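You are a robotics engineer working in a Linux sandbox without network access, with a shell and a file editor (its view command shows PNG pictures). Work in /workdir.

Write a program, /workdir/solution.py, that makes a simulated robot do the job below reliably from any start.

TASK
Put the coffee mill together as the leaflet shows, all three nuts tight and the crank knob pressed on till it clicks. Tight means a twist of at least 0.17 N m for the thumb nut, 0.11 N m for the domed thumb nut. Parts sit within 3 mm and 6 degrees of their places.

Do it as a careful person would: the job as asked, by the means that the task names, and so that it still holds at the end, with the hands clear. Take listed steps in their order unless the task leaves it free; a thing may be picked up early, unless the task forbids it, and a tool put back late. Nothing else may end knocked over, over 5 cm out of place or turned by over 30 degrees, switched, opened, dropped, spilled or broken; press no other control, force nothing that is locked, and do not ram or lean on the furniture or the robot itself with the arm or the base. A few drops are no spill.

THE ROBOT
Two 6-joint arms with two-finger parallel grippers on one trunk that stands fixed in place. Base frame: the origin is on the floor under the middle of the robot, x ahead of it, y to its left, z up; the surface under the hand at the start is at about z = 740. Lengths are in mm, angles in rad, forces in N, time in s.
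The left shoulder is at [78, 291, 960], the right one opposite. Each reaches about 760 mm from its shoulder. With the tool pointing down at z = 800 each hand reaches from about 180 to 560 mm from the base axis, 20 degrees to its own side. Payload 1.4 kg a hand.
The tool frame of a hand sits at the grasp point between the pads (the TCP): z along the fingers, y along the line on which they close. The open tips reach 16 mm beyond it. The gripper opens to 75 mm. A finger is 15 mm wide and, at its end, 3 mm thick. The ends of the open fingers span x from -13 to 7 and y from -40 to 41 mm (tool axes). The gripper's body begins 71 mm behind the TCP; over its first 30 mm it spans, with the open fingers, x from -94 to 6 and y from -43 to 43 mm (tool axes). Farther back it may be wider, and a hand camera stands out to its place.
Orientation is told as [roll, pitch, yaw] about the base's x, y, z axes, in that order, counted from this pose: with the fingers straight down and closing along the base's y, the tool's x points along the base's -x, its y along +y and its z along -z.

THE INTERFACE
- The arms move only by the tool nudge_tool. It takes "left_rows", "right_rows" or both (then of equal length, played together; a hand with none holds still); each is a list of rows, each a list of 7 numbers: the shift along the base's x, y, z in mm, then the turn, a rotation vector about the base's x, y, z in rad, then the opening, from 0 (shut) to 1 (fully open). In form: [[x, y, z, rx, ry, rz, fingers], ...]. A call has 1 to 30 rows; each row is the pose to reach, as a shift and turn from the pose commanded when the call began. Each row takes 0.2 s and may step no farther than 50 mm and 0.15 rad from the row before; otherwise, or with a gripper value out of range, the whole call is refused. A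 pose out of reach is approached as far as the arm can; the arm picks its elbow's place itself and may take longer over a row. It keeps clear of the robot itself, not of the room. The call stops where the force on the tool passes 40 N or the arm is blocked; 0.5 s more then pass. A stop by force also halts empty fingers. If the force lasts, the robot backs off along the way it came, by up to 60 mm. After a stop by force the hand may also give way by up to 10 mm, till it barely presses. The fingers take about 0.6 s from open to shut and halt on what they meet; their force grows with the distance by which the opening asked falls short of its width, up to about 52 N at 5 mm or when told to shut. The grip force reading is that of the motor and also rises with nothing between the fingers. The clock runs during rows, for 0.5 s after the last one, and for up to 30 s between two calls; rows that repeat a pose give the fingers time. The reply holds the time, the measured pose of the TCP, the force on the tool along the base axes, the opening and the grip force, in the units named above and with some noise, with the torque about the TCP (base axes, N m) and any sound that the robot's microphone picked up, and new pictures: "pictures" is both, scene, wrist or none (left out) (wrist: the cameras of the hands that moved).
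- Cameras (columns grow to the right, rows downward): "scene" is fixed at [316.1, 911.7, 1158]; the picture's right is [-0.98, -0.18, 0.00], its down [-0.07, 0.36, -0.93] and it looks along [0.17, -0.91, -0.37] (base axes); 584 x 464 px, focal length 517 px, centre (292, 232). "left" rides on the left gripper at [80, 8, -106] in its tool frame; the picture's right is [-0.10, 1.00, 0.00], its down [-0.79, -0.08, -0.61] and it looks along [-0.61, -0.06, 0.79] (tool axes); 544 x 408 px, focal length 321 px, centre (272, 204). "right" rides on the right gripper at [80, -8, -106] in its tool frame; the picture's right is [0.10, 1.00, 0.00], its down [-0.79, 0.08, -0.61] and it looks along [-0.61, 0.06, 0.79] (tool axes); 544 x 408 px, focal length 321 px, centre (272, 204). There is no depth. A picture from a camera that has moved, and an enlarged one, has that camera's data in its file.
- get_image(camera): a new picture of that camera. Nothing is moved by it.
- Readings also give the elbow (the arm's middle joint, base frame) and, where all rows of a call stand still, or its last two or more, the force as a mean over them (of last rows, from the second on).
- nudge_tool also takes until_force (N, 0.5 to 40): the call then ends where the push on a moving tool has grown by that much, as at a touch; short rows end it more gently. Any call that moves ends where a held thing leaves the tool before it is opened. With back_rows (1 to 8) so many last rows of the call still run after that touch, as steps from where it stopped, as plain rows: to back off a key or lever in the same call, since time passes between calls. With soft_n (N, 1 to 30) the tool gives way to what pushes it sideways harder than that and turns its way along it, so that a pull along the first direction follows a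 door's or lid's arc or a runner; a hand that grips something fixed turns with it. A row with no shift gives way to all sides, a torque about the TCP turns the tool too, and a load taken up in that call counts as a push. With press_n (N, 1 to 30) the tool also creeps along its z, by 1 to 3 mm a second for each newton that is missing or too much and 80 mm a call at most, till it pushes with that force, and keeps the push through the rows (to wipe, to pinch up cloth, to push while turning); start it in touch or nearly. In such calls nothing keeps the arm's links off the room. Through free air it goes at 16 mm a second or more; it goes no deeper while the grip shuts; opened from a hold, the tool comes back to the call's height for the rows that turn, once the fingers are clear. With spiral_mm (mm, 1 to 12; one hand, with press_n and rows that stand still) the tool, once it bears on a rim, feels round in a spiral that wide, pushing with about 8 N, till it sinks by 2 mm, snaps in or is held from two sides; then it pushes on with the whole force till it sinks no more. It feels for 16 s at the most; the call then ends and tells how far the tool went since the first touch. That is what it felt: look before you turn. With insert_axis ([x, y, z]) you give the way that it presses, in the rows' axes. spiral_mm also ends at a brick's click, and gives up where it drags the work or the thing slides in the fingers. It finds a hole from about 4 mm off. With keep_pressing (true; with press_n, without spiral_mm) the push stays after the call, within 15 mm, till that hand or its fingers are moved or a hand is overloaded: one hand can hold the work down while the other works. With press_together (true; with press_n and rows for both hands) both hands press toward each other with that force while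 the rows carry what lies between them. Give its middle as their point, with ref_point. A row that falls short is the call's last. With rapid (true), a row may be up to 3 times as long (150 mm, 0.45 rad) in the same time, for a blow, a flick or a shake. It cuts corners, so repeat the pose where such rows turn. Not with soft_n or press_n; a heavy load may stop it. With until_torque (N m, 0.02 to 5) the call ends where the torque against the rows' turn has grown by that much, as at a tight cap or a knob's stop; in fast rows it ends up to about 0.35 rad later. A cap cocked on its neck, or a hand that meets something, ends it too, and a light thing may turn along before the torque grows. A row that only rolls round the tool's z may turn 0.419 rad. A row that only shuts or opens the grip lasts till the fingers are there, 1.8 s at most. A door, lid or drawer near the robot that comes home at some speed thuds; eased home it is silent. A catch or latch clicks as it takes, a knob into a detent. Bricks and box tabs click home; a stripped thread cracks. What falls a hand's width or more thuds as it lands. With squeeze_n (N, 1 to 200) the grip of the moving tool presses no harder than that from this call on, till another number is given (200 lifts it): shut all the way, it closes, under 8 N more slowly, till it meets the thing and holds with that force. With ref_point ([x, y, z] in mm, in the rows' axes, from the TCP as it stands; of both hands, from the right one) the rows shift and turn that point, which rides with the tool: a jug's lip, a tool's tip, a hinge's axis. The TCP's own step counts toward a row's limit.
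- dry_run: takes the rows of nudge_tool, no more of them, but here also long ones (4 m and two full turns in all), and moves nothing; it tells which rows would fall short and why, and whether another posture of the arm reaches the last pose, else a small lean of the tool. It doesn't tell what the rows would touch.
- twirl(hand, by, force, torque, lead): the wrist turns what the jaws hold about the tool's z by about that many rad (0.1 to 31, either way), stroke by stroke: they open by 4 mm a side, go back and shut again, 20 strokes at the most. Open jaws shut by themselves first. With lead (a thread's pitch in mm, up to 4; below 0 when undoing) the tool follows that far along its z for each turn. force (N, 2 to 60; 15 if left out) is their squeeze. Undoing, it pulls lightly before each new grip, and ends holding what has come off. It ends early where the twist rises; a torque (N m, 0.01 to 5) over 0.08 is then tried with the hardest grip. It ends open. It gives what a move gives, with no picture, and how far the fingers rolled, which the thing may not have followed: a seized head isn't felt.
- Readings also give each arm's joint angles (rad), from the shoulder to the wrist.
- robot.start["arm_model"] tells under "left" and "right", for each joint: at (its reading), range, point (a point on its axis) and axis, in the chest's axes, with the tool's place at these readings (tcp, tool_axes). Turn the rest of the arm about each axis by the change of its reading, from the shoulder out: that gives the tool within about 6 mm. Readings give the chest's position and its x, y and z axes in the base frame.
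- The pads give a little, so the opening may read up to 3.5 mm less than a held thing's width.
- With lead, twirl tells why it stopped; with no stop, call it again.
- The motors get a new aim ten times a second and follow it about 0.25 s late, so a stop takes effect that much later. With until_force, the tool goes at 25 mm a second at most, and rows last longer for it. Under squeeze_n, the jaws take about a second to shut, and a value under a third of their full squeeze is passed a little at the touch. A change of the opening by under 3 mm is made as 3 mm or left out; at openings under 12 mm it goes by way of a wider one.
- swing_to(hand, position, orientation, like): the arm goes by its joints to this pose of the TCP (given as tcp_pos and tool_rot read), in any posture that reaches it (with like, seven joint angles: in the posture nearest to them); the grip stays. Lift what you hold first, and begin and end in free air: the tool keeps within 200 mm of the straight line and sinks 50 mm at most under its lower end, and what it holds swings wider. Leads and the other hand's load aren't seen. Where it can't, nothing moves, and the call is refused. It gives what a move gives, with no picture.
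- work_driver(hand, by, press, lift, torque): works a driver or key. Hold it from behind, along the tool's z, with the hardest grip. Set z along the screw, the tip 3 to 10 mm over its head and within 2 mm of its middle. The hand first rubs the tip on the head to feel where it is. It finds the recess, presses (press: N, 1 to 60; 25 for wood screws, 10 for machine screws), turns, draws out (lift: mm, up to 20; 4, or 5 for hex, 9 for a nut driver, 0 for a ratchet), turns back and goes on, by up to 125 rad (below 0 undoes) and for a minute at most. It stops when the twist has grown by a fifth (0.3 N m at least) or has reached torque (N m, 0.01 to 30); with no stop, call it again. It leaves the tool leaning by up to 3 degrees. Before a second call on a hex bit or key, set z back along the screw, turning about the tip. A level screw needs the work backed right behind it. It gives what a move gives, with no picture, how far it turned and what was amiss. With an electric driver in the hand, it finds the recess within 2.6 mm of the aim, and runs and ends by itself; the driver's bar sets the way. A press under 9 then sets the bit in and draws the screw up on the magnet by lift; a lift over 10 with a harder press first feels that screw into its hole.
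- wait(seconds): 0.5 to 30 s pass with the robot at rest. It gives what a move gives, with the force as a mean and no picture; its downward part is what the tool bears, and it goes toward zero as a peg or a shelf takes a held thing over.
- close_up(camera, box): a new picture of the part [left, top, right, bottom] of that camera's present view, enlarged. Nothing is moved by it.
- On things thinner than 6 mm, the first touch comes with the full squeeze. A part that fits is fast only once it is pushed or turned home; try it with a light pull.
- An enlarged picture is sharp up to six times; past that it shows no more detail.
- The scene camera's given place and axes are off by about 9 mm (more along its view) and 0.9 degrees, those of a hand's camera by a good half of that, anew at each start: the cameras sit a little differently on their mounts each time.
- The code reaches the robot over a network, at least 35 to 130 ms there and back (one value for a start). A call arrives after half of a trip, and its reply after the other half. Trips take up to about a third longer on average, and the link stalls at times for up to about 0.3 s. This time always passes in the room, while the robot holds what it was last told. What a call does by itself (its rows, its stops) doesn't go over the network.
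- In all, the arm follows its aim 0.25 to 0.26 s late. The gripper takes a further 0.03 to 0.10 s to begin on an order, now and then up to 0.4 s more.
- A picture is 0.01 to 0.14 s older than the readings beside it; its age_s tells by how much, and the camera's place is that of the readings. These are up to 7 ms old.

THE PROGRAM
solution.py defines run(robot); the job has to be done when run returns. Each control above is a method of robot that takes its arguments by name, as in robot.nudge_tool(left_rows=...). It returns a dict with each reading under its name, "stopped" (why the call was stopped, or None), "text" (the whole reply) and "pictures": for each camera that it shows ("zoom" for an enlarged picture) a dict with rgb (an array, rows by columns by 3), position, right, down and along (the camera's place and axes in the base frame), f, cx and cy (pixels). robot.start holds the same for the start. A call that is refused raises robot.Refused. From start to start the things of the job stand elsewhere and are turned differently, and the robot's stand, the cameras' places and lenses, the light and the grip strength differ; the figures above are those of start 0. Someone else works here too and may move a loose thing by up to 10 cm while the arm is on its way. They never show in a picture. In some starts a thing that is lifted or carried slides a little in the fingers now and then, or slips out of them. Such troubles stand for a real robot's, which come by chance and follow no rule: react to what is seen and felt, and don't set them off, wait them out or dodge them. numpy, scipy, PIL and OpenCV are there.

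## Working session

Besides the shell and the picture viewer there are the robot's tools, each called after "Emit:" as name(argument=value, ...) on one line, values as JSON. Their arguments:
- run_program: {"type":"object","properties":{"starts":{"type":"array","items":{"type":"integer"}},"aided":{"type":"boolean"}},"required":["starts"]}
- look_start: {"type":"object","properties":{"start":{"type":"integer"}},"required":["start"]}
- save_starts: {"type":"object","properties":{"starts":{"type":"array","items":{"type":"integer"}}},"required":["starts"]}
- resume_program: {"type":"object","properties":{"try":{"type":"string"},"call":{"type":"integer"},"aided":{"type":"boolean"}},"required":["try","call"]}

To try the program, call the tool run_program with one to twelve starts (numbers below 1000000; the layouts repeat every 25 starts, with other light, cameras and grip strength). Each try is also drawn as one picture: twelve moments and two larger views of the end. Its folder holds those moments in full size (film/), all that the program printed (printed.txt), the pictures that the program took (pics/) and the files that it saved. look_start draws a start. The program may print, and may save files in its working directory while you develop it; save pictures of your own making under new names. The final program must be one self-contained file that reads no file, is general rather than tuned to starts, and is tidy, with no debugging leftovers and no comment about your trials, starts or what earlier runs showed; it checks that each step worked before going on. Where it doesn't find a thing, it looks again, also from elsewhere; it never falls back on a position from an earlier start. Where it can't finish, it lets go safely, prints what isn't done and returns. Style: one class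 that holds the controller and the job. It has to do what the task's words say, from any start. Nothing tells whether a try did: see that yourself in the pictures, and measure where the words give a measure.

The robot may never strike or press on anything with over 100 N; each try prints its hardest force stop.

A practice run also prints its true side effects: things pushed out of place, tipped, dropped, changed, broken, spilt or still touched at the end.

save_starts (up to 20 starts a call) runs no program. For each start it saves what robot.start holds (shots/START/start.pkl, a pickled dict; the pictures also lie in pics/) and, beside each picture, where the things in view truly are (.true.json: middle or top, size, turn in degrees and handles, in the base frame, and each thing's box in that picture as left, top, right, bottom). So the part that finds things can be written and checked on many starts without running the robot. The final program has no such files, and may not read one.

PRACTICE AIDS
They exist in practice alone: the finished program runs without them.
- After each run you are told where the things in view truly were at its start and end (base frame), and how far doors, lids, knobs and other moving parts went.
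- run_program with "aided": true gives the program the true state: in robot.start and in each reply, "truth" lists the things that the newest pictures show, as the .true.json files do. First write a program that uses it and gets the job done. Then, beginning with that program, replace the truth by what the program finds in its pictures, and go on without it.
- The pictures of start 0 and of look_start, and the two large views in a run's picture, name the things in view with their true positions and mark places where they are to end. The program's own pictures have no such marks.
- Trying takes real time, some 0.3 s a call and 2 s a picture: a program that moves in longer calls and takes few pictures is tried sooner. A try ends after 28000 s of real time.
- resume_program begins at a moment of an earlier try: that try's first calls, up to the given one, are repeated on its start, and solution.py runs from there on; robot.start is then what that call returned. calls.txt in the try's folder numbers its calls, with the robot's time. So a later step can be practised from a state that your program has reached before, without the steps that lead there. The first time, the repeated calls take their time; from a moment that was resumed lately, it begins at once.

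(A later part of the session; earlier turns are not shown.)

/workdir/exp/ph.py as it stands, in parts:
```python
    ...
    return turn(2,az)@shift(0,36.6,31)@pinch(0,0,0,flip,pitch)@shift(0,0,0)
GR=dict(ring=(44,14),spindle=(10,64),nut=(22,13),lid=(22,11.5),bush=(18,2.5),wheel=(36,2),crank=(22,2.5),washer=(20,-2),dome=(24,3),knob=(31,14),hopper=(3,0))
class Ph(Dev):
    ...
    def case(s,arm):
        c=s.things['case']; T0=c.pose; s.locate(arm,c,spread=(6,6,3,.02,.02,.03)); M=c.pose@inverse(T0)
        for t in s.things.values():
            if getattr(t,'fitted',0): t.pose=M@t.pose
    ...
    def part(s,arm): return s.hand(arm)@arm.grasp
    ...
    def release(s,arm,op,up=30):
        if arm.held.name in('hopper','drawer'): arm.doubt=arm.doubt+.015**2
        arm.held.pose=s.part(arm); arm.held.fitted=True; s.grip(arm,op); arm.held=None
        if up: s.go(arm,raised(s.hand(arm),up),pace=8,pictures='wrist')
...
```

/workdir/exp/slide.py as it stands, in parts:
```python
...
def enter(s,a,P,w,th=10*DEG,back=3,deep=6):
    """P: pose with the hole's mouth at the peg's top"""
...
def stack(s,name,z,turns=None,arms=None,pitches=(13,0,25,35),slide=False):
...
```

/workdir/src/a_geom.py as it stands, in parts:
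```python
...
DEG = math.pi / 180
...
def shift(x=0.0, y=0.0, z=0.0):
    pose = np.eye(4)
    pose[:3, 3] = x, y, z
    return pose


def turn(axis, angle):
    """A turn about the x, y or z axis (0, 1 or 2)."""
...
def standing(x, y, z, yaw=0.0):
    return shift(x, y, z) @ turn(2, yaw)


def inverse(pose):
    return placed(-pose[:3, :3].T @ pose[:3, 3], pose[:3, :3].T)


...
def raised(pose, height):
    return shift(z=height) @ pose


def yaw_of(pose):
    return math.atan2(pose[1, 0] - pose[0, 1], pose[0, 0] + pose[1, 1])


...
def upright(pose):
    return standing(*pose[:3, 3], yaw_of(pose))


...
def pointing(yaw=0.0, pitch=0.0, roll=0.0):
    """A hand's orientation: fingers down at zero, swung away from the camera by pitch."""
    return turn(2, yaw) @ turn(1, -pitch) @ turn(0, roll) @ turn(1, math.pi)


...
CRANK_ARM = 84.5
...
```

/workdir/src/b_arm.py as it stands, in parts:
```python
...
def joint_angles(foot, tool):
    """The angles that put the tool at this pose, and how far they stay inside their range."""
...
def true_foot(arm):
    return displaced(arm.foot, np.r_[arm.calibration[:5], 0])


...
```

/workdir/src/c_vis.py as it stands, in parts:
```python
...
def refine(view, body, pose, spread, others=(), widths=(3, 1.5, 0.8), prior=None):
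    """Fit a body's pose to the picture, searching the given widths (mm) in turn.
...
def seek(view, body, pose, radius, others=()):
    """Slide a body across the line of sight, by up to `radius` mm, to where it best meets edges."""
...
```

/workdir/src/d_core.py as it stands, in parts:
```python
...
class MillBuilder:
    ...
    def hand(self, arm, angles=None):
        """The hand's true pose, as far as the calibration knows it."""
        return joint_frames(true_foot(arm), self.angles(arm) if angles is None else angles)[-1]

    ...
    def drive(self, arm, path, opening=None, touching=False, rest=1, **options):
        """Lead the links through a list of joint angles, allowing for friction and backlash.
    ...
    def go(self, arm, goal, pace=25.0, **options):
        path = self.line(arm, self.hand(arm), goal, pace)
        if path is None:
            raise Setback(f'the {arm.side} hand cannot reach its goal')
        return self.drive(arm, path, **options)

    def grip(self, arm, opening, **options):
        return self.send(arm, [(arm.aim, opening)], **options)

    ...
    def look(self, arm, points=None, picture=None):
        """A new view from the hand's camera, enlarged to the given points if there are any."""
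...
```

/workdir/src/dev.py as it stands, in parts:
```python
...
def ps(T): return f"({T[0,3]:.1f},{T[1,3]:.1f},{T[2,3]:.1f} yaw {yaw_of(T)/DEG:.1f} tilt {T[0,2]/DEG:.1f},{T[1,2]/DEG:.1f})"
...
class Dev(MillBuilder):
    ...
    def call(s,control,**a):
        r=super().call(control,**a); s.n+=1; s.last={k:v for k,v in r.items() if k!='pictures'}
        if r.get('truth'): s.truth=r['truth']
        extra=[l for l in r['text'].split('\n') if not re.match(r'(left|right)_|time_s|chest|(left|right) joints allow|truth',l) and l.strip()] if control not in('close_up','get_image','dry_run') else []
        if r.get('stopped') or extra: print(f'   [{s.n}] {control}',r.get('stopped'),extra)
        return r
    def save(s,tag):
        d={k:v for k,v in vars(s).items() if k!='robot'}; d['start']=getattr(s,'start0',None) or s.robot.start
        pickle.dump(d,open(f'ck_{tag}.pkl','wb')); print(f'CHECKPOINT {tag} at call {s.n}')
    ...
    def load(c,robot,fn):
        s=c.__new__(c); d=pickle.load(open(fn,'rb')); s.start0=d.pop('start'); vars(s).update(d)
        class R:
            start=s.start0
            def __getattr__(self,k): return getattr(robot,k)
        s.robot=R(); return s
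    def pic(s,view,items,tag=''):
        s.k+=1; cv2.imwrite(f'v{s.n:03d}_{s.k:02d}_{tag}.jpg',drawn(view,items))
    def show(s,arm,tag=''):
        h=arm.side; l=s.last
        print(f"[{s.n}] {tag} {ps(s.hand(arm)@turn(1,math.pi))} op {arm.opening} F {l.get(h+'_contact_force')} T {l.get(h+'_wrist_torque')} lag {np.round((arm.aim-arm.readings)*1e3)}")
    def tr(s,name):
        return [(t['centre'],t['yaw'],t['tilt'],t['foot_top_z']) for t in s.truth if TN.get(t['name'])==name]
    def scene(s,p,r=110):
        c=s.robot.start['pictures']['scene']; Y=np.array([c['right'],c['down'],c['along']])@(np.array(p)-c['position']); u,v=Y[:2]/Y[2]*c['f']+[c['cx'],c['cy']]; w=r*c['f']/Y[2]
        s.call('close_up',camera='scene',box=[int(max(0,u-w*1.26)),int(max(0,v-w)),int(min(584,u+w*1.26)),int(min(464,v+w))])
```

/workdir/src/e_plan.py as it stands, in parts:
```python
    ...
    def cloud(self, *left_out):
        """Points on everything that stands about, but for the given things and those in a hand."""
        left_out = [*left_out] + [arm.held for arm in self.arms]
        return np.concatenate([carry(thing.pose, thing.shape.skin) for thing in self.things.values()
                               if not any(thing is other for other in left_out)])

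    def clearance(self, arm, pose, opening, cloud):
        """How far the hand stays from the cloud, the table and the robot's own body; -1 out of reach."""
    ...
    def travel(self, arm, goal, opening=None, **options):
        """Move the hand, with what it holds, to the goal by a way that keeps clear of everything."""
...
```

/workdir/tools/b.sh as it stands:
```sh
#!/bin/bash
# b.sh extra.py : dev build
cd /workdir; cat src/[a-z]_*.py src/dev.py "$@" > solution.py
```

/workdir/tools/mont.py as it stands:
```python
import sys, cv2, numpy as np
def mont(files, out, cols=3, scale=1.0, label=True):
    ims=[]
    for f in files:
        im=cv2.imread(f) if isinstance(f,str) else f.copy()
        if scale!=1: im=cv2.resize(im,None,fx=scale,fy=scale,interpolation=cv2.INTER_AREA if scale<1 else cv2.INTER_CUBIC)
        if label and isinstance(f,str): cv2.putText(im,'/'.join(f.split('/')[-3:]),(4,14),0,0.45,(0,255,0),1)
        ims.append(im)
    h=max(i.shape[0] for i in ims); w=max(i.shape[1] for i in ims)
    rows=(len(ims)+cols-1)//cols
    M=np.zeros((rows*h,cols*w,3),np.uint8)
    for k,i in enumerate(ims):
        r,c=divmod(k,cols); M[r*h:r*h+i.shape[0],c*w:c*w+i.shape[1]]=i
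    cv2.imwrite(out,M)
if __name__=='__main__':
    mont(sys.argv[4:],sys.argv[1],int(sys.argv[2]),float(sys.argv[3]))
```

```bash
cd /workdir && cat runs/031_start15/printed.txt | cut -c1-220 | head -100
```

```text
[([403.0, 215.0, 850.0], 85.0, 0, [830.0, 870.0])] [([404.0, 215.0, 875.0], 175.0, 0, [864.0, 886.0])] [([404.0, 216.0, 891.0], 85.0, 0, [886.0, 896.0])]
plan wheel (np.float64(12.876869805432017), 'left', 13, 60)
[120] locate wheel (242.0,223.3,740.5 yaw -103.0 tilt 0.2,0.1) moved [-11.98   2.3    0.47] 0.95 284
   at grasp [-0.85  1.37 -0.65  0.06 -0.04  0.16]
[123] gripped (241.0,226.6,758.6 yaw -88.0 tilt -0.5,12.8) op 33.8 F [0.3, 1.6, 4.2] T [-0.02, 0.15, 0.01] lag [-9. 10.  8. -6. -8. 10.]
[125] inhand wheel [ 1.01 -1.04 -0.63  0.22 -0.63 -0.05] origin [ 1.83 -0.15 17.81] 0.97 348
[127] inhand wheel [ 0.04 -0.   -0.13  0.23 -0.01 -0.05] origin [ 1.87 -0.15 17.68] 0.94 340
[128] stack (395.2,216.7,802.1 yaw -8.2 tilt -0.4,-0.0) moved [ 1.75 -0.11  1.1 ] 0.75 580
  pin (-1.5,1.5,183.9 yaw 60.0 tilt 0.0,-0.1)
  to 173.77057638160682 (-1.1,2.0,175.2 yaw 60.0 tilt -0.1,-0.1) 174.07208752097347
  to 165.07208752097347 (-0.9,0.9,167.3 yaw 59.9 tilt -0.2,-0.0) 166.1946131829509
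  to 157.1946131829509 (-1.0,0.8,158.9 yaw 60.0 tilt -0.2,-0.0) 157.71216207073098
SEATED [([404.0, 216.0, 905.0], -34.0, 1, [901.0, 909.0])] [([403.0, 216.0, 865.0], -9.0, 0, [800.0, 930.0])] [([403.0, 215.0, 794.0], -95.0, 0, [740.0, 848.0])]
RELEASED [([404.0, 216.0, 900.0], -34.0, 0, [896.0, 904.0])] [([403.0, 216.0, 865.0], -9.0, 0, [800.0, 930.0])]
CHECKPOINT wheel at call 136
plan crank (np.float64(4.568192659125472), 'left', 13, 0)
[139] locate crank (225.6,444.6,739.6 yaw 94.4 tilt -0.2,0.5) moved [-10.26  -7.95  -0.42] 0.37 422
   at grasp [-0.42 -0.63  0.65  0.04 -0.05  0.02]
[142] gripped (225.3,441.9,759.3 yaw 94.3 tilt 0.8,-12.9) op 20.6 F [-0.4, 1.1, 5.0] T [-0.06, 0.1, 0.05] lag [-7. 14.  8. -6. -7. -5.]
[144] inhand crank [-6.58  0.94 -1.06 -2.86 -0.11 -1.48] origin [-4.7   0.45 18.77] 0.82 381
[147] inhand crank [-0.33 -0.76  0.59  2.14  0.15 -0.65] origin [-5.03 -0.3  19.35] 0.84 426
[148] stack (394.4,216.1,799.2 yaw -8.7 tilt 0.4,0.6) moved [ 0.16 -0.58 -2.92] 0.77 627
  over [ 3.19 -4.01  0.78]
  down -2 [-0.85 -2.9   0.55]
  down -4 [-0.92 -1.09  0.44]
  slid 5 [-1.42  0.89  0.41]
  straight [-6.93  2.97  0.34]
  end [-10.9    1.05   0.64]
  to 170.0954961767427 (-1.5,2.9,168.6 yaw -4.2 tilt -0.0,-0.0) 170.35916879463093
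  to 162 (-1.4,2.1,161.8 yaw -4.2 tilt -0.1,-0.0) 163.579501444696
SEATED [([398.0, 174.0, 914.0], -99.0, 1, [903.0, 925.0])] [([404.0, 215.0, 865.0], -9.0, 1, [800.0, 930.0])] [([403.0, 215.0, 794.0], -95.0, 0, [740.0, 848.0])]
RELEASED [([398.0, 173.0, 910.0], -99.0, 9, [891.0, 929.0])] [([404.0, 215.0, 865.0], -9.0, 1, [800.0, 931.0])]
CHECKPOINT crank at call 160
plan washer (np.float64(7.855120441164382), 'left', 25, 15)
[162] locate washer (482.9,-21.6,771.9 yaw -68.2 tilt -0.2,0.0) moved [-3.14  1.06 -1.05] 0.96 217
   at grasp [ 1.02 -0.62  1.8   0.1  -0.32  0.03]
[165] gripped (481.2,-23.8,790.2 yaw 21.8 tilt -22.7,-9.0) op 0.0 F [-2.4, 1.1, 3.1] T [0.07, 0.01, 0.02] lag [  8.  19.  22. -16. -13.  -9.]
[167] inhand washer [ 2.5  -2.77  0.82 -3.35  3.75  1.53] origin [ 8.12 -1.4  18.31] 0.29 301
[169] inhand washer [-0.93 -1.6  -6.56 -0.   -0.55  0.03] origin [ 7.18 -3.   11.75] 0.39 305
[170] stack (394.9,219.0,800.9 yaw -6.9 tilt 1.2,-1.8) moved [-0.45  1.66  1.69] 0.59 764
  over [ 2.81 -2.36  1.05]
  down -2 [-0.51 -2.87 -0.02]
  slid 5 [-1.65  6.44 -0.74]
  straight [-3.49 11.2   0.27]
  end [-5.42  7.67 -0.22]
  to 175.58355284422692 (-2.7,5.5,178.1 yaw 15.0 tilt 0.6,-0.0) 178.25613106611036
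  wig (-1.2,6.3,179.3 yaw 14.8 tilt 0.1,-0.2) 179.48631513510213
  to 174 (-1.0,7.4,177.3 yaw 14.8 tilt 0.1,-0.5) 177.5396173135931
SEATED [([503.0, -26.0, 772.0], -39.0, 30, [764.0, 780.0])] [([404.0, 214.0, 865.0], -8.0, 2, [800.0, 931.0])] [([403.0, 215.0, 794.0], -95.0, 0, [740.0, 848.0])]
RELEASED [([503.0, -26.0, 772.0], -39.0, 30, [764.0, 780.0])] [([404.0, 213.0, 865.0], -7.0, 2, [800.0, 931.0])]
CHECKPOINT washer at call 182
plan dome (np.float64(7.799567831742899), 'left', 0, 120)
[184] locate dome (217.7,65.4,739.0 yaw -16.0 tilt 0.2,-0.3) moved [-9.33  2.4  -1.03] 0.83 230
   at grasp [ 2.81  0.11  0.87 -0.2  -0.85 -0.25]
[187] gripped (221.0,64.1,758.2 yaw -61.3 tilt -0.8,0.3) op 22.2 F [-0.9, 5.0, 2.7] T [-0.05, -0.01, -0.02] lag [ -8.  16. -17.  -4. -16.  13.]
[189] inhand dome [ 2.39  2.21 -0.77  0.27  0.5   0.  ] origin [ 5.27 -0.25 18.44] 0.92 263
[191] inhand dome [ 0.22  0.1  -0.4  -0.41 -0.17  0.01] origin [ 5.5  -0.15 18.04] 0.96 258
[192] stack (394.0,213.5,801.0 yaw -8.0 tilt 0.2,-1.5) moved [-3.57 -1.28  0.27] 0.71 919
  over [ 1.86 -4.22 -1.11]
  down -2 [-1.76 -2.05 -0.69]
  down -4 [-2.03 -2.23 -0.7 ]
  slid 5 [-0.73  2.76 -0.05]
  straight [-2.02  3.53  1.12]
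  end [-0.85  2.6   0.87]
[201] inhand dome [ 0.07 -0.08 -0.07  0.2   0.19 -0.  ] origin [ 5.57 -0.23 17.97] 0.97 258
[202] stack (394.9,216.3,800.4 yaw -8.6 tilt -0.5,-0.8) moved [ 0.52  6.21 -0.61] 0.66 977
  over [ 1.68 -3.54 -1.38]
  down -2 [-1.33 -2.88 -0.95]
  down -4 [-1.45 -2.8  -0.88]
  slid 5 [-1.47  2.78  0.17]
  straight [-5.04  3.73  1.19]
  end [-6.   1.5  0.7]
  to 180 (0.3,0.2,182.0 yaw 119.8 tilt 0.0,0.1) 182.58883067339286
SEATED [([403.0, 215.0, 935.0], 26.0, 0, [924.0, 947.0])] [([404.0, 215.0, 865.0], -8.0, 0, [800.0, 930.0])] [([403.0, 215.0, 794.0], -95.0, 0, [740.0, 848.0])]
CHECKPOINT dome at call 211
```

```bash
cd /workdir && ls runs/031_start15/*.jpg runs/031_start15/pics/*.png | tr '\n' ' '; python tools/mont.py viz/m.png 3 0.8 runs/031_start15/v139*.jpg runs/031_start15/v147*.jpg runs/031_start15/v148*.jpg runs/031_start15/v162*.jpg runs/031_start15/v192*.jpg $(ls runs/031_start15/pics/*.png | tail -1)
```

```text
runs/031_start15/pics/147_left.png runs/031_start15/pics/148_left.png runs/031_start15/pics/151_zoom.png runs/031_start15/pics/156_zoom.png runs/031_start15/pics/159_zoom.png runs/031_start15/pics/160_zoom.png runs/031_start15/pics/166_left.png runs/031_start15/pics/168_left.png runs/031_start15/pics/172_zoom.png runs/031_start15/pics/178_zoom.png runs/031_start15/pics/182_zoom.png runs/031_start15/pics/183_zoom.png runs/031_start15/pics/194_left.png runs/031_start15/pics/196_left.png runs/031_start15/pics/198_zoom.png runs/031_start15/pics/204_zoom.png runs/031_start15/pics/206_zoom.png runs/031_start15/pics/207_zoom.png runs/031_start15/pics/218_left.png runs/031_start15/pics/220_left.png runs/031_start15/pics/223_zoom.png runs/031_start15/pics/228_zoom.png runs/031_start15/pics/230_zoom.png runs/031_start15/pics/231_zoom.png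 runs/031_start15/pics/241_zoom.png runs/031_start15/pics/242_zoom.png runs/031_start15/pics/252_left.png runs/031_start15/pics/253_zoom.png runs/031_start15/v120_28_wheel.jpg runs/031_start15/v125_29_held.jpg runs/031_start15/v127_30_held.jpg runs/031_start15/v128_31_stack.jpg runs/031_start15/v139_32_crank.jpg runs/031_start15/v144_33_held.jpg runs/031_start15/v147_34_held.jpg runs/031_start15/v148_35_stack.jpg runs/031_start15/v162_36_washer.jpg runs/031_start15/v167_37_held.jpg runs/031_start15/v169_38_held.jpg runs/031_start15/v170_39_stack.jpg runs/031_start15/v184_40_dome.jpg runs/031_start15/v189_41_held.jpg runs/031_start15/v191_42_held.jpg runs/031_start15/v192_43_stack.jpg runs/031_start15/v201_44_held.jpg runs/031_start15/v202_45_stack.jpg 
```

View /workdir/viz/m.png

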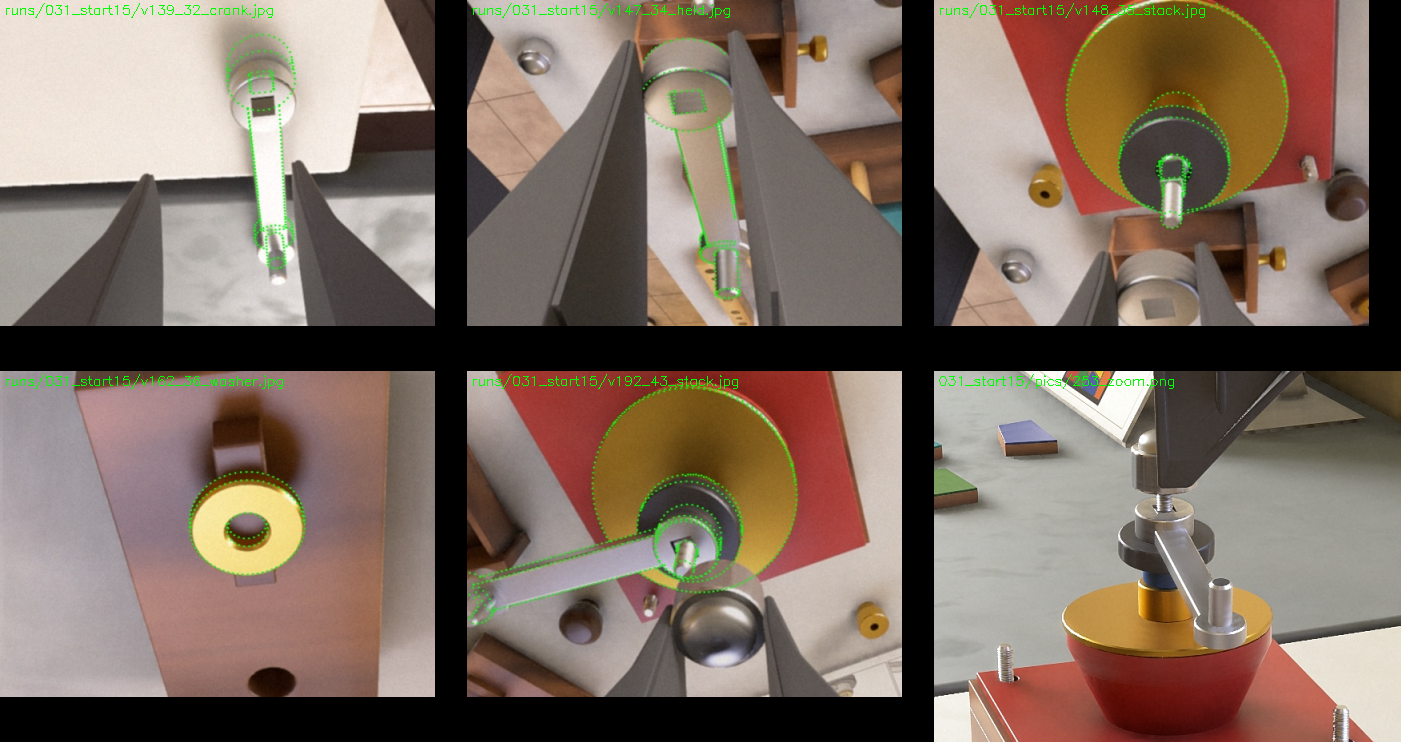

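```bash
cd /workdir
sed -i 's/washer=(20,-2)/washer=(20,-5)/' exp/ph.py
cat >> exp/slide.py <<'E'
def strokes(s,a,n,z0,depth,names,sq=15):
    t=a.held; H=s.hand(a); c=s.part(a)[:3,3]; z=H[2,3]; cl=s.cloud(t); off=a.grasp[0,3]
    def pose(y,z): return standing(c[0],c[1],z,y)@shift(off)@pointing()
    y=yaw_of(H@turn(1,math.pi)); hi=lo=y
    ok=lambda y: s.clearance(a,pose(y,z),36,cl)>2 and abs(joint_angles(true_foot(a),pose(y,z))[0][5])<1.95
    while ok(hi+.05): hi+=.05
    while ok(lo-.05): lo-=.05
    print('range',lo/DEG,hi/DEG)
    def arc(y0,y1,z0,z1,st=.25):
        n=2+int(abs(y1-y0)/st); return [joint_angles(true_foot(a),pose(y0+(y1-y0)*u,z0+(z1-z0)*u))[0] for u in np.linspace(0,1,n)[1:]]
    tot=0
    for k in range(n):
        s.grip(a,0,squeeze_n=sq); zz=z-min(tot/6.28,depth)
        s.drive(a,arc(y,lo,zz-1,zz-1.3),touching=True,rest=2,rapid=True,pictures='wrist'); tot+=y-lo; s.show(a,f'stroke {k} {tot/6.28:.1f}'); print('   ',*[s.tr(n) for n in names])
        s.grip(a,36); s.drive(a,arc(lo,hi,zz,zz),opening=36,rapid=True); y=hi
E
cat > exp/p15.py <<'E'
def run(robot):
    s=Ph.load(robot,'/workdir/runs/031_start15/ck_crank.pkl'); L,R=s.arms; T=s.things; case=T['case']
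    s.call('get_image',camera='left'); print(s.tr('hopper'),s.tr('lid'),s.tr('bush'),s.tr('wheel'),s.tr('crank'))
    for name,z,k in (('washer',179,dict(slide=True)),('dome',183,dict(slide=True,pitches=(0,)))):
        a=stack(s,name,z,arms=[L],**k)
        if name!='dome': s.release(a,GR[name][0]+10,0); s.go(a,raised(s.hand(a),205-z),pace=8,pictures='wrist'); print('RELEASED',s.tr(name),s.tr('spindle'))
        s.save(name)
    strokes(s,a,8,0,7,('dome','spindle','crank')); s.save('turned')
    s.scene(case.pose[:3,3]+(0,0,150),70)
E
tools/b.sh exp/ph.py exp/slide.py exp/p15.py
```

```text
(no output)
```

Emit:
resume_program(try="031_start15", call=160, aided=true)

```text
start 15: the program ran to its end; ended at 404 s after 75 calls; force stops 0; side effects: none; picture: runs/032_start15/film.png
truly, at the start (base frame, mm): coffee mill case middle [403.0, 215.0, 794.0], turned -95.0 degrees; mill drawer middle [371.0, 45.0, 763.0], turned 80.0 degrees; grinding ring middle [530.0, 189.0, 752.0], turned 108.0 degrees; spindle middle [540.0, -4.0, 813.0], turned -69.0 degrees; hopper middle [543.0, 479.0, 760.0], turned -166.0 degrees; hopper lid middle [304.0, 375.0, 751.0], turned -161.0 degrees; bush middle [563.0, 85.0, 745.0], turned 85.0 degrees; setting wheel middle [254.0, 221.0, 744.0], turned -103.0 degrees; crank middle [233.0, 494.0, 750.0], turned 94.0 degrees; washer middle [492.0, -23.0, 774.0], turned -69.0 degrees; thumb nut middle [572.0, 265.0, 752.0], turned 134.0 degrees; thumb nut middle [287.0, 130.0, 752.0], turned 139.0 degrees; domed thumb nut middle [227.0, 63.0, 751.0], turned -16.0 degrees; crank knob middle [478.0, 75.0, 757.0], turned -169.0 degrees; bamboo peg middle [315.0, -105.0, 790.0], turned -90.0 degrees;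 bamboo peg middle [315.0, -149.0, 790.0], turned -90.0 degrees
truly, at the end (base frame, mm): coffee mill case middle [403.0, 216.0, 794.0], turned -95.0 degrees; mill drawer middle [371.0, 45.0, 763.0], turned 80.0 degrees; spindle middle [403.0, 215.0, 865.0], turned 127.0 degrees; hopper middle [404.0, 216.0, 850.0], turned 85.0 degrees; hopper lid middle [403.0, 215.0, 875.0], turned 173.0 degrees; bush middle [403.0, 215.0, 891.0], turned 46.0 degrees; setting wheel middle [403.0, 215.0, 900.0], turned -99.0 degrees; crank middle [436.0, 241.0, 910.0], turned 37.0 degrees; washer middle [404.0, 216.0, 918.0], turned 53.0 degrees; thumb nut middle [572.0, 265.0, 752.0], turned 134.0 degrees; thumb nut middle [287.0, 130.0, 752.0], turned 139.0 degrees; domed thumb nut middle [403.0, 215.0, 934.0], turned 80.0 degrees; crank knob middle [478.0, 75.0, 757.0], turned -169.0 degrees; bamboo rail middle [265.0, -355.0, 751.0], turned -90.0 degrees; bamboo rail middle [323.0, -355.0, 751.0], turned -90.0 degrees; spindle block middle [516.0, -12.0, 756.0], turned -68.0 degrees
629321368
[204] stroke 0 0.3 (392.7,214.0,942.0 yaw -130.2 tilt -0.2,0.1) op 22.6 F [6.0, -2.6, 2.5] T [0.01, -0.06, 0.1] lag [  7. -19.  19. -14.  -7. -17.]
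    [([403.0, 214.0, 935.0], -85.0, 1, [923.0, 947.0])] [([403.0, 215.0, 865.0], -89.0, 1, [800.0, 931.0])] [([361.0, 213.0, 910.0], -179.0, 9, [892.0, 929.0])]
[208] stroke 1 1.0 (392.1,214.8,941.1 yaw -130.2 tilt -0.4,-0.0) op 23.2 F [5.5, -3.0, 1.7] T [0.02, 0.02, 0.1] lag [  7. -15.  11.  -9. -10. -17.]
    [([403.0, 215.0, 935.0], 41.0, 0, [923.0, 947.0])] [([403.0, 215.0, 865.0], 110.0, 0, [800.0, 930.0])] [([442.0, 230.0, 910.0], 20.0, 9, [892.0, 929.0])]
[212] stroke 2 1.6 (391.1,214.1,940.6 yaw -130.1 tilt 0.0,0.1) op 23.4 F [5.2, -4.3, 1.3] T [0.0, 0.02, 0.09] lag [  7. -17.  16. -17.  -4. -18.]
    [([402.0, 215.0, 935.0], 166.0, 1, [923.0, 946.0])] [([403.0, 215.0, 865.0], -89.0, 0, [800.0, 930.0])] [([360.0, 214.0, 910.0], -179.0, 9, [891.0, 929.0])]
[216] stroke 3 2.3 (391.7,214.0,940.2 yaw -130.2 tilt 0.0,-0.0) op 23.4 F [4.5, -3.0, 1.7] T [0.05, 0.02, 0.08] lag [  8. -20.  20. -20.  -7. -17.]
    [([403.0, 216.0, 935.0], -67.0, 0, [923.0, 946.0])] [([403.0, 216.0, 865.0], 74.0, 0, [800.0, 930.0])] [([443.0, 204.0, 910.0], -16.0, 9, [891.0, 929.0])]
[220] stroke 4 2.9 (391.9,214.5,940.0 yaw -130.3 tilt -0.1,-0.1) op 22.8 F [4.2, -2.5, 2.9] T [0.0, 0.0, 0.12] lag [  7. -18.  19. -19.  -8. -15.]
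    [([403.0, 215.0, 934.0], 63.0, 1, [923.0, 946.0])] [([403.0, 215.0, 865.0], -75.0, 0, [800.0, 930.0])] [([362.0, 204.0, 910.0], -165.0, 10, [891.0, 929.0])]
[224] stroke 5 3.6 (391.2,214.0,938.2 yaw -130.2 tilt -0.3,0.0) op 23.0 F [6.2, -2.9, 2.7] T [0.04, 0.11, 0.08] lag [  9. -14.   9.  -9.  -8. -20.]
    [([402.0, 215.0, 934.0], -172.0, 0, [923.0, 946.0])] [([403.0, 215.0, 865.0], 84.0, 0, [800.0, 930.0])] [([444.0, 212.0, 910.0], -5.0, 9, [892.0, 929.0])]
[228] stroke 6 4.2 (391.5,214.4,938.3 yaw -129.9 tilt -0.4,-0.1) op 23.2 F [5.6, -3.4, 3.1] T [0.04, 0.01, 0.11] lag [  9. -14.  12. -11. -10. -23.]
    [([402.0, 215.0, 934.0], -46.0, 1, [923.0, 946.0])] [([403.0, 215.0, 865.0], -104.0, 1, [800.0, 930.0])] [([361.0, 225.0, 910.0], 166.0, 10, [891.0, 929.0])]
[232] stroke 7 4.9 (392.5,214.1,938.4 yaw -130.0 tilt 0.0,-0.0) op 23.4 F [5.6, -3.1, 1.5] T [0.0, 0.02, 0.07] lag [  7. -23.  26. -23.  -7. -19.]
    [([403.0, 215.0, 934.0], 80.0, 0, [922.0, 945.0])] [([403.0, 215.0, 865.0], 128.0, 0, [800.0, 930.0])] [([436.0, 241.0, 910.0], 38.0, 9, [891.0, 929.0])]
CHECKPOINT turned at call 234
```

```bash
cd /workdir && cat runs/032_start15/printed.txt | cut -c1-260 | head -100
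```

```text
[([403.0, 215.0, 850.0], 85.0, 0, [830.0, 870.0])] [([405.0, 215.0, 875.0], 175.0, 0, [864.0, 886.0])] [([405.0, 215.0, 891.0], 85.0, 3, [886.0, 897.0])] [([405.0, 214.0, 900.0], -33.0, 5, [895.0, 906.0])] [([398.0, 173.0, 910.0], -99.0, 9, [891.0, 929.0])]
plan washer (np.float64(7.855120441164382), 'left', 25, 15)
[163] locate washer (482.8,-21.6,771.9 yaw -68.2 tilt -0.3,-0.0) moved [-3.16  1.11 -1.1 ] 0.97 220
   at grasp [ 0.09 -0.59  1.54  0.06 -0.36  0.06]
[166] gripped (480.0,-23.0,785.1 yaw 21.8 tilt -22.7,-9.1) op 18.6 F [-8.2, 6.5, 2.1] T [0.0, -0.08, 0.05] lag [  8.  19.  12. -10. -16. -10.]
[168] inhand washer [ 1.31 -0.39 -0.31  0.73 -0.82 -0.34] origin [ 4.06 -0.08 12.97] 0.99 287
[170] inhand washer [-0.25 -0.06  0.46  0.02  0.02 -0.01] origin [ 3.82 -0.14 13.43] 1.0 286
[171] stack (394.8,217.5,800.7 yaw -6.5 tilt 1.1,-1.8) moved [-0.52  0.2   1.49] 0.64 760
  over [ 1.73 -3.11  0.89]
  down -2 [-0.69 -3.07 -0.04]
  slid 5 [-0.1   4.53 -0.39]
  straight [-0.94  5.99 -0.27]
  end [-4.59  3.46  0.14]
  to 177 (0.8,3.4,178.3 yaw 15.2 tilt 0.0,0.2) 178.68802355778644
SEATED [([406.0, 215.0, 922.0], -78.0, 1, [920.0, 924.0])] [([404.0, 215.0, 865.0], -9.0, 1, [800.0, 931.0])] [([403.0, 215.0, 794.0], -95.0, 0, [740.0, 848.0])]
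RELEASED [([405.0, 215.0, 917.0], -82.0, 9, [914.0, 921.0])] [([404.0, 215.0, 865.0], -9.0, 1, [800.0, 930.0])]
CHECKPOINT washer at call 181
plan dome (np.float64(8.658428354200495), 'left', 0, 120)
[183] locate dome (217.4,65.1,738.9 yaw -16.0 tilt 0.2,-0.2) moved [-9.59  2.09 -1.15] 0.83 230
   at grasp [ 0.87  1.34  0.86  0.12 -0.24  0.14]
[186] gripped (218.6,65.2,758.1 yaw -60.9 tilt -0.2,-0.0) op 22.2 F [2.7, -0.2, 4.5] T [0.05, 0.05, 0.04] lag [ -9.  16.  10. -10. -10.   6.]
[188] inhand dome [ 1.68  0.89 -0.94  0.21  0.32  0.  ] origin [ 2.19 -0.2  18.29] 0.94 217
[190] inhand dome [ 0.18 -0.   -0.26  1.06  0.63 -0.  ] origin [ 2.38 -0.21 18.03] 0.9 211
[191] stack (393.3,216.7,802.0 yaw -9.2 tilt 0.9,-1.1) moved [-4.03  3.19  1.43] 0.73 989
  over [ 1.13 -4.1   0.3 ]
  down -2 [-2.51 -3.77 -0.97]
  down -4 [-3.46 -2.76 -0.04]
  down -6 [-3.66 -2.49  0.17]
  slid 5 [-2.14  0.29  0.46]
  slid 10 [-2.03  6.14  0.87]
  straight [-6.82  6.67  1.74]
  end [-7.82  3.96  1.88]
  to 181 (0.2,0.8,182.0 yaw 119.9 tilt -0.1,0.4) 180.94528782705163
SEATED [([404.0, 215.0, 935.0], 26.0, 1, [923.0, 947.0])] [([404.0, 216.0, 865.0], -8.0, 1, [800.0, 930.0])] [([403.0, 216.0, 794.0], -95.0, 0, [740.0, 848.0])]
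CHECKPOINT dome at call 202
range -130.7482997104239 104.16439629321368
[204] stroke 0 0.3 (392.7,214.0,942.0 yaw -130.2 tilt -0.2,0.1) op 22.6 F [6.0, -2.6, 2.5] T [0.01, -0.06, 0.1] lag [  7. -19.  19. -14.  -7. -17.]
    [([403.0, 214.0, 935.0], -85.0, 1, [923.0, 947.0])] [([403.0, 215.0, 865.0], -89.0, 1, [800.0, 931.0])] [([361.0, 213.0, 910.0], -179.0, 9, [892.0, 929.0])]
[208] stroke 1 1.0 (392.1,214.8,941.1 yaw -130.2 tilt -0.4,-0.0) op 23.2 F [5.5, -3.0, 1.7] T [0.02, 0.02, 0.1] lag [  7. -15.  11.  -9. -10. -17.]
    [([403.0, 215.0, 935.0], 41.0, 0, [923.0, 947.0])] [([403.0, 215.0, 865.0], 110.0, 0, [800.0, 930.0])] [([442.0, 230.0, 910.0], 20.0, 9, [892.0, 929.0])]
[212] stroke 2 1.6 (391.1,214.1,940.6 yaw -130.1 tilt 0.0,0.1) op 23.4 F [5.2, -4.3, 1.3] T [0.0, 0.02, 0.09] lag [  7. -17.  16. -17.  -4. -18.]
    [([402.0, 215.0, 935.0], 166.0, 1, [923.0, 946.0])] [([403.0, 215.0, 865.0], -89.0, 0, [800.0, 930.0])] [([360.0, 214.0, 910.0], -179.0, 9, [891.0, 929.0])]
[216] stroke 3 2.3 (391.7,214.0,940.2 yaw -130.2 tilt 0.0,-0.0) op 23.4 F [4.5, -3.0, 1.7] T [0.05, 0.02, 0.08] lag [  8. -20.  20. -20.  -7. -17.]
    [([403.0, 216.0, 935.0], -67.0, 0, [923.0, 946.0])] [([403.0, 216.0, 865.0], 74.0, 0, [800.0, 930.0])] [([443.0, 204.0, 910.0], -16.0, 9, [891.0, 929.0])]
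[220] stroke 4 2.9 (391.9,214.5,940.0 yaw -130.3 tilt -0.1,-0.1) op 22.8 F [4.2, -2.5, 2.9] T [0.0, 0.0, 0.12] lag [  7. -18.  19. -19.  -8. -15.]
    [([403.0, 215.0, 934.0], 63.0, 1, [923.0, 946.0])] [([403.0, 215.0, 865.0], -75.0, 0, [800.0, 930.0])] [([362.0, 204.0, 910.0], -165.0, 10, [891.0, 929.0])]
[224] stroke 5 3.6 (391.2,214.0,938.2 yaw -130.2 tilt -0.3,0.0) op 23.0 F [6.2, -2.9, 2.7] T [0.04, 0.11, 0.08] lag [  9. -14.   9.  -9.  -8. -20.]
    [([402.0, 215.0, 934.0], -172.0, 0, [923.0, 946.0])] [([403.0, 215.0, 865.0], 84.0, 0, [800.0, 930.0])] [([444.0, 212.0, 910.0], -5.0, 9, [892.0, 929.0])]
[228] stroke 6 4.2 (391.5,214.4,938.3 yaw -129.9 tilt -0.4,-0.1) op 23.2 F [5.6, -3.4, 3.1] T [0.04, 0.01, 0.11] lag [  9. -14.  12. -11. -10. -23.]
    [([402.0, 215.0, 934.0], -46.0, 1, [923.0, 946.0])] [([403.0, 215.0, 865.0], -104.0, 1, [800.0, 930.0])] [([361.0, 225.0, 910.0], 166.0, 10, [891.0, 929.0])]
[232] stroke 7 4.9 (392.5,214.1,938.4 yaw -130.0 tilt 0.0,-0.0) op 23.4 F [5.6, -3.1, 1.5] T [0.0, 0.02, 0.07] lag [  7. -23.  26. -23.  -7. -19.]
    [([403.0, 215.0, 934.0], 80.0, 0, [922.0, 945.0])] [([403.0, 215.0, 865.0], 128.0, 0, [800.0, 930.0])] [([436.0, 241.0, 910.0], 38.0, 9, [891.0, 929.0])]
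CHECKPOINT turned at call 234
```

```bash
cd /workdir
cat > exp/p16.py <<'E'
def run(robot):
    s=Ph.load(robot,'/workdir/runs/032_start15/ck_dome.pkl'); L,R=s.arms; T=s.things; case=T['case']; a=L
    s.call('get_image',camera='left'); print(s.tr('wheel'),s.tr('crank'),s.tr('washer'),s.tr('dome'))
    cr=T['crank']; cr.pose=standing(*T['spindle'].pose[:2,3],905,yaw_of(cr.pose))@turn(1,8*DEG)
    def cage(p,y): return upright(cr.pose)@shift(CRANK_ARM,0,0)@turn(2,math.pi+y)@pointing(0,p)@shift(-1,0,-3)
    cl=s.cloud(cr)
    for p in (45,60,75,85):
        for y in (-30,0,30): print(p,y,round(joint_angles(true_foot(R),cage(p*DEG,y*DEG))[1],2),round(s.clearance(R,cage(p*DEG,y*DEG),40,cl),1),end=' | ')
    Hc=cage(70*DEG,0); s.travel(R,Hc@shift(z=-50),opening=50)
    v=s.look(R); body=[(T[n].shape,inverse(case.pose)@T[n].pose) for n in ('case','hopper','lid','wheel','crank')]
    f=refine(v,body,seek(v,body,case.pose,40),[15,15,15,.05,.05,.05],(),(8,5,3,2,1)); print(ps(f.pose),f.support); s.pic(v,[(sh,f.pose@l) for sh,l in body],'right')
    M=f.pose@inverse(case.pose); Hc=M@Hc
    print(s.call('dry_run',right_rows=[[0,20,0,0,0,0,.5],[0,50,-20,0,0,0,.5]])['text'])
    s.go(R,Hc@shift(z=-30),pace=8); s.go(R,Hc,pace=5); s.grip(R,24,pictures='both'); s.save('caged')
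    strokes(s,a,14,0,7,('dome','spindle','crank')); s.save('turned')
    s.scene(case.pose[:3,3]+(0,0,150),70)
E
tools/b.sh exp/ph.py exp/slide.py exp/p16.py
```

```text
(no output)
```

Emit:
resume_program(try="032_start15", call=202, aided=true)

```text
start 15: the program ran to its end; ended at 480 s after 64 calls; force stops 0; side effects: none; picture: runs/033_start15/film.png
truly, at the start (base frame, mm): coffee mill case middle [403.0, 215.0, 794.0], turned -95.0 degrees; mill drawer middle [371.0, 45.0, 763.0], turned 80.0 degrees; grinding ring middle [530.0, 189.0, 752.0], turned 108.0 degrees; spindle middle [540.0, -4.0, 813.0], turned -69.0 degrees; hopper middle [543.0, 479.0, 760.0], turned -166.0 degrees; hopper lid middle [304.0, 375.0, 751.0], turned -161.0 degrees; bush middle [563.0, 85.0, 745.0], turned 85.0 degrees; setting wheel middle [254.0, 221.0, 744.0], turned -103.0 degrees; crank middle [233.0, 494.0, 750.0], turned 94.0 degrees; washer middle [492.0, -23.0, 774.0], turned -69.0 degrees; thumb nut middle [572.0, 265.0, 752.0], turned 134.0 degrees; thumb nut middle [287.0, 130.0, 752.0], turned 139.0 degrees; domed thumb nut middle [227.0, 63.0, 751.0], turned -16.0 degrees; crank knob middle [478.0, 75.0, 757.0], turned -169.0 degrees; bamboo peg middle [315.0, -105.0, 790.0], turned -90.0 degrees; bamboo peg middle [315.0, -149.0, 790.0], turned -90.0 degrees
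truly, at the end (base frame, mm): coffee mill case middle [403.0, 216.0, 794.0], turned -95.0 degrees; mill drawer middle [371.0, 45.0, 763.0], turned 80.0 degrees; hopper middle [402.0, 215.0, 850.0], turned 85.0 degrees; hopper lid middle [402.0, 214.0, 875.0], turned 180.0 degrees; bush middle [402.0, 214.0, 891.0], turned 91.0 degrees; setting wheel middle [402.0, 214.0, 900.0], turned -29.0 degrees; crank middle [392.0, 173.0, 911.0], turned -104.0 degrees; washer middle [402.0, 213.0, 916.0], turned 91.0 degrees; thumb nut middle [572.0, 265.0, 752.0], turned 134.0 degrees; thumb nut middle [287.0, 130.0, 752.0], turned 139.0 degrees; domed thumb nut middle [402.0, 213.0, 929.0], turned 28.0 degrees; crank knob middle [478.0, 75.0, 757.0], turned -169.0 degrees; spindle block middle [516.0, -12.0, 756.0], turned -68.0 degrees; bamboo peg middle [399.0, -105.0, 790.0], turned -90.0 degrees; bamboo peg middle [357.0, -105.0, 790.0], turned -90.0 degrees; bamboo peg middle [441.0, -105.0, 790.0], turned -90.0 degrees
 7 4.9 (391.5,214.1,936.9 yaw -130.0 tilt -0.2,-0.0) op 22.6 F [4.3, -3.1, 2.6] T [0.05, -0.03, 0.13] lag [  8. -17.  12. -11.  -8. -22.]
    [([403.0, 216.0, 930.0], 124.0, 0, [919.0, 942.0])] [] [([395.0, 175.0, 911.0], -101.0, 6, [895.0, 927.0])]
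[243] stroke 8 5.5 (393.5,214.9,936.5 yaw -130.0 tilt -0.3,-0.1) op 23.2 F [5.9, -3.2, 1.7] T [-0.02, -0.01, 0.09] lag [  4. -22.  18. -12. -10. -19.]
    [([404.0, 216.0, 930.0], -108.0, 0, [918.0, 941.0])] [] [([394.0, 175.0, 911.0], -104.0, 5, [896.0, 927.0])]
[247] stroke 9 6.2 (392.9,213.9,936.0 yaw -129.9 tilt -0.2,-0.0) op 22.8 F [6.0, -2.9, 0.9] T [0.02, 0.07, 0.14] lag [  7. -22.  20. -14.  -8. -24.]
    [([403.0, 214.0, 929.0], 35.0, 1, [918.0, 941.0])] [] [([394.0, 173.0, 913.0], -102.0, 3, [900.0, 926.0])]
[251] stroke 10 6.8 (394.3,215.7,935.3 yaw -129.2 tilt -0.7,-0.2) op 23.2 F [5.9, -3.5, 1.4] T [-0.03, 0.04, 0.15] lag [  3. -21.  16.  -5. -15. -32.]
    [([404.0, 215.0, 929.0], 11.0, 1, [918.0, 941.0])] [] [([391.0, 175.0, 914.0], -108.0, 1, [902.0, 925.0])]
   [255] nudge_tool stopped in row 9 (left hand): the held thing left the tool; the commanded pose is now the measured one ['stopped in row 9 (left hand): the held thing left the tool; the commanded pose is now the measured one']
[255] stroke 11 7.5 (407.0,210.5,936.2 yaw -7.7 tilt -2.8,0.4) op 0.0 F [0.0, 0.4, -0.1] T [0.04, 0.07, 0.0] lag [0. 0. 0. 0. 0. 0.]
    [([399.0, 214.0, 930.0], 28.0, 3, [917.0, 942.0])] [] [([392.0, 173.0, 911.0], -99.0, 6, [895.0, 927.0])]
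   [259] nudge_tool stopped in row 11 (left hand): the held thing left the tool; the commanded pose is now the measured one ['stopped in row 11 (left hand): the held thing left the tool; the commanded pose is now the measured one']
[259] stroke 12 8.1 (403.2,203.3,933.8 yaw -31.7 tilt -2.7,0.7) op 0.0 F [-5.5, 0.4, -2.7] T [-0.03, 0.03, -0.07] lag [0. 0. 0. 0. 0. 0.]
    [([399.0, 214.0, 929.0], 25.0, 2, [917.0, 942.0])] [] [([390.0, 174.0, 911.0], -103.0, 6, [895.0, 927.0])]
   [263] nudge_tool stopped in row 10 (left hand): the held thing left the tool; the commanded pose is now the measured one ['stopped in row 10 (left hand): the held thing left the tool; the commanded pose is now the measured one']
[263] stroke 13 8.8 (404.0,206.9,934.5 yaw -24.9 tilt -1.8,0.8) op 0.0 F [-0.1, -1.1, 0.7] T [0.08, -0.04, 0.08] lag [0. 0. 0. 0. 0. 0.]
    [([399.0, 216.0, 929.0], 25.0, 2, [917.0, 942.0])] [] [([390.0, 175.0, 912.0], -104.0, 5, [897.0, 927.0])]
CHECKPOINT turned at call 265
```

```bash
cd /workdir && cat runs/033_start15/printed.txt | cut -c1-360 | head -30
```

```text
[([404.0, 215.0, 901.0], -32.0, 5, [895.0, 906.0])] [([398.0, 173.0, 910.0], -98.0, 9, [891.0, 929.0])] [([404.0, 214.0, 917.0], -82.0, 9, [914.0, 921.0])] [([404.0, 215.0, 935.0], 26.0, 1, [923.0, 947.0])]
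45 -30 0.52 33.6 | 45 0 0.46 43.0 | 45 30 0.22 35.9 | 60 -30 0.69 32.7 | 60 0 0.62 42.8 | 60 30 0.37 35.4 | 75 -30 0.75 28.7 | 75 0 0.74 38.3 | 75 30 0.33 31.7 | 85 -30 0.39 24.8 | 85 0 0.48 26.8 | 85 30 0.22 26.8 | (407.1,215.2,744.4 yaw -94.5 tilt -0.2,-0.6) 0.8077601410934744
every row is in reach
CHECKPOINT caged at call 209
range -130.86247541038682 104.05022059325076
[211] stroke 0 0.3 (392.2,214.1,941.7 yaw -130.2 tilt -0.4,0.0) op 22.6 F [5.8, -2.9, 1.7] T [0.04, 0.05, 0.08] lag [  7. -15.  11.  -7.  -9. -20.]
    [([402.0, 214.0, 935.0], -85.0, 1, [923.0, 947.0])] [] [([396.0, 173.0, 910.0], -99.0, 10, [891.0, 929.0])]
[215] stroke 1 1.0 (391.0,213.7,940.9 yaw -130.4 tilt 0.2,0.2) op 23.2 F [5.7, -3.8, 1.9] T [0.03, 0.07, 0.13] lag [  6. -18.  15. -17.  -2. -14.]
    [([403.0, 216.0, 934.0], 40.0, 0, [923.0, 946.0])] [] [([396.0, 174.0, 910.0], -99.0, 9, [891.0, 929.0])]
[219] stroke 2 1.6 (392.7,213.7,941.2 yaw -130.3 tilt -0.2,0.0) op 23.4 F [5.4, -4.1, 2.4] T [-0.01, 0.0, 0.08] lag [  7. -21.  21. -16.  -7. -17.]
    [([404.0, 215.0, 934.0], 166.0, 1, [922.0, 945.0])] [] [([392.0, 175.0, 909.0], -107.0, 11, [889.0, 930.0])]
[223] stroke 3 2.3 (392.8,213.9,940.8 yaw -130.0 tilt -0.3,-0.0) op 23.0 F [5.7, -3.0, 2.5] T [-0.03, 0.03, 0.07] lag [  7. -19.  19. -14.  -9. -23.]
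    [([403.0, 215.0, 933.0], -55.0, 1, [921.0, 945.0])] [] [([391.0, 175.0, 909.0], -107.0, 11, [889.0, 929.0])]
[227] stroke 4 2.9 (392.3,213.8,939.0 yaw -129.9 tilt -0.5,0.2) op 23.2 F [5.5, -2.3, 1.4] T [-0.03, 0.05, 0.1] lag [  7. -15.  10.  -5.  -7. -25.]
    [([403.0, 215.0, 932.0], 79.0, 1, [921.0, 944.0])] [] [([391.0, 175.0, 909.0], -108.0, 11, [889.0, 929.0])]
[231] stroke 5 3.6 (392.9,214.1,938.3 yaw -130.0 tilt -0.4,-0.2) op 22.8 F [6.0, -3.4, 2.0] T [0.0, 0.0, 0.14] lag [  8. -20.  15.  -8. -12. -23.]
    [([404.0, 216.0, 932.0], -146.0, 0, [920.0, 943.0])] [] [([392.0, 175.0, 909.0], -106.0, 10, [890.0, 928.0])]
[235] stroke 6 4.2 (393.5,214.2,937.7 yaw -130.0 tilt -0.3,-0.1) op 23.2 F [6.9, -2.0, 1.9] T [-0.01, -0.02, 0.05] lag [  6. -23.  19. -12. -10. -21.]
    [([404.0, 215.0, 931.0], -12.0, 1, [919.0, 943.0])] [] [([393.0, 174.0, 910.0], -105.0, 8, [892.0, 928.0])]
[239] stroke 7 4.9 (391.5,214.1,936.9 yaw -130.0 tilt -0.2,-0.0) op 22.6 F [4.3, -3.1, 2.6] T [0.05, -0.03, 0.13] lag [  8. -17.  12. -11.  -8. -22.]
    [([403.0, 216.0, 930.0], 124.0, 0, [919.0, 942.0])] [] [([395.0, 175.0, 911.0], -101.0, 6, [895.0, 927.0])]
[243] stroke 8 5.5 (393.5,214.9,936.5 yaw -130.0 tilt -0.3,-0.1) op 23.2 F [5.9, -3.2, 1.7] T [-0.02, -0.01, 0.09] lag [  4. -22.  18. -12. -10. -19.]
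    [([404.0, 216.0, 930.0], -108.0, 0, [918.0, 941.0])] [] [([394.0, 175.0, 911.0], -104.0, 5, [896.0, 927.0])]
[247] stroke 9 6.2 (392.9,213.9,936.0 yaw -129.9 tilt -0.2,-0.0) op 22.8 F [6.0, -2.9, 0.9] T [0.02, 0.07, 0.14] lag [  7. -22.  20. -14.  -8. -24.]
    [([403.0, 214.0, 929.0], 35.0, 1, [918.0, 941.0])] [] [([394.0, 173.0, 913.0], -102.0, 3, [900.0, 926.0])]
[251] stroke 10 6.8 (394.3,215.7,935.3 yaw -129.2 tilt -0.7,-0.2) op 23.2 F [5.9, -3.5, 1.4] T [-0.03, 0.04, 0.15] lag [  3. -21.  16.  -5. -15. -32.]
    [([404.0, 215.0, 929.0], 11.0, 1, [918.0, 941.0])] [] [([391.0, 175.0, 914.0], -108.0, 1, [902.0, 925.0])]
   [255] nudge_tool stopped in row 9 (left hand): the held thing left the tool; the commanded pose is now the measured one ['stopped in row 9 (left hand): the held thing left the tool; the commanded pose is now the measured one']
[255] stroke 11 7.5 (407.0,210.5,936.2 yaw -7.7 tilt -2.8,0.4) op 0.0 F [0.0, 0.4, -0.1] T [0.04, 0.07, 0.0] lag [0. 0. 0. 0. 0. 0.]
    [([399.0, 214.0, 930.0], 28.0, 3, [917.0, 942.0])] [] [([392.0, 173.0, 911.0], -99.0, 6, [895.0, 927.0])]
```

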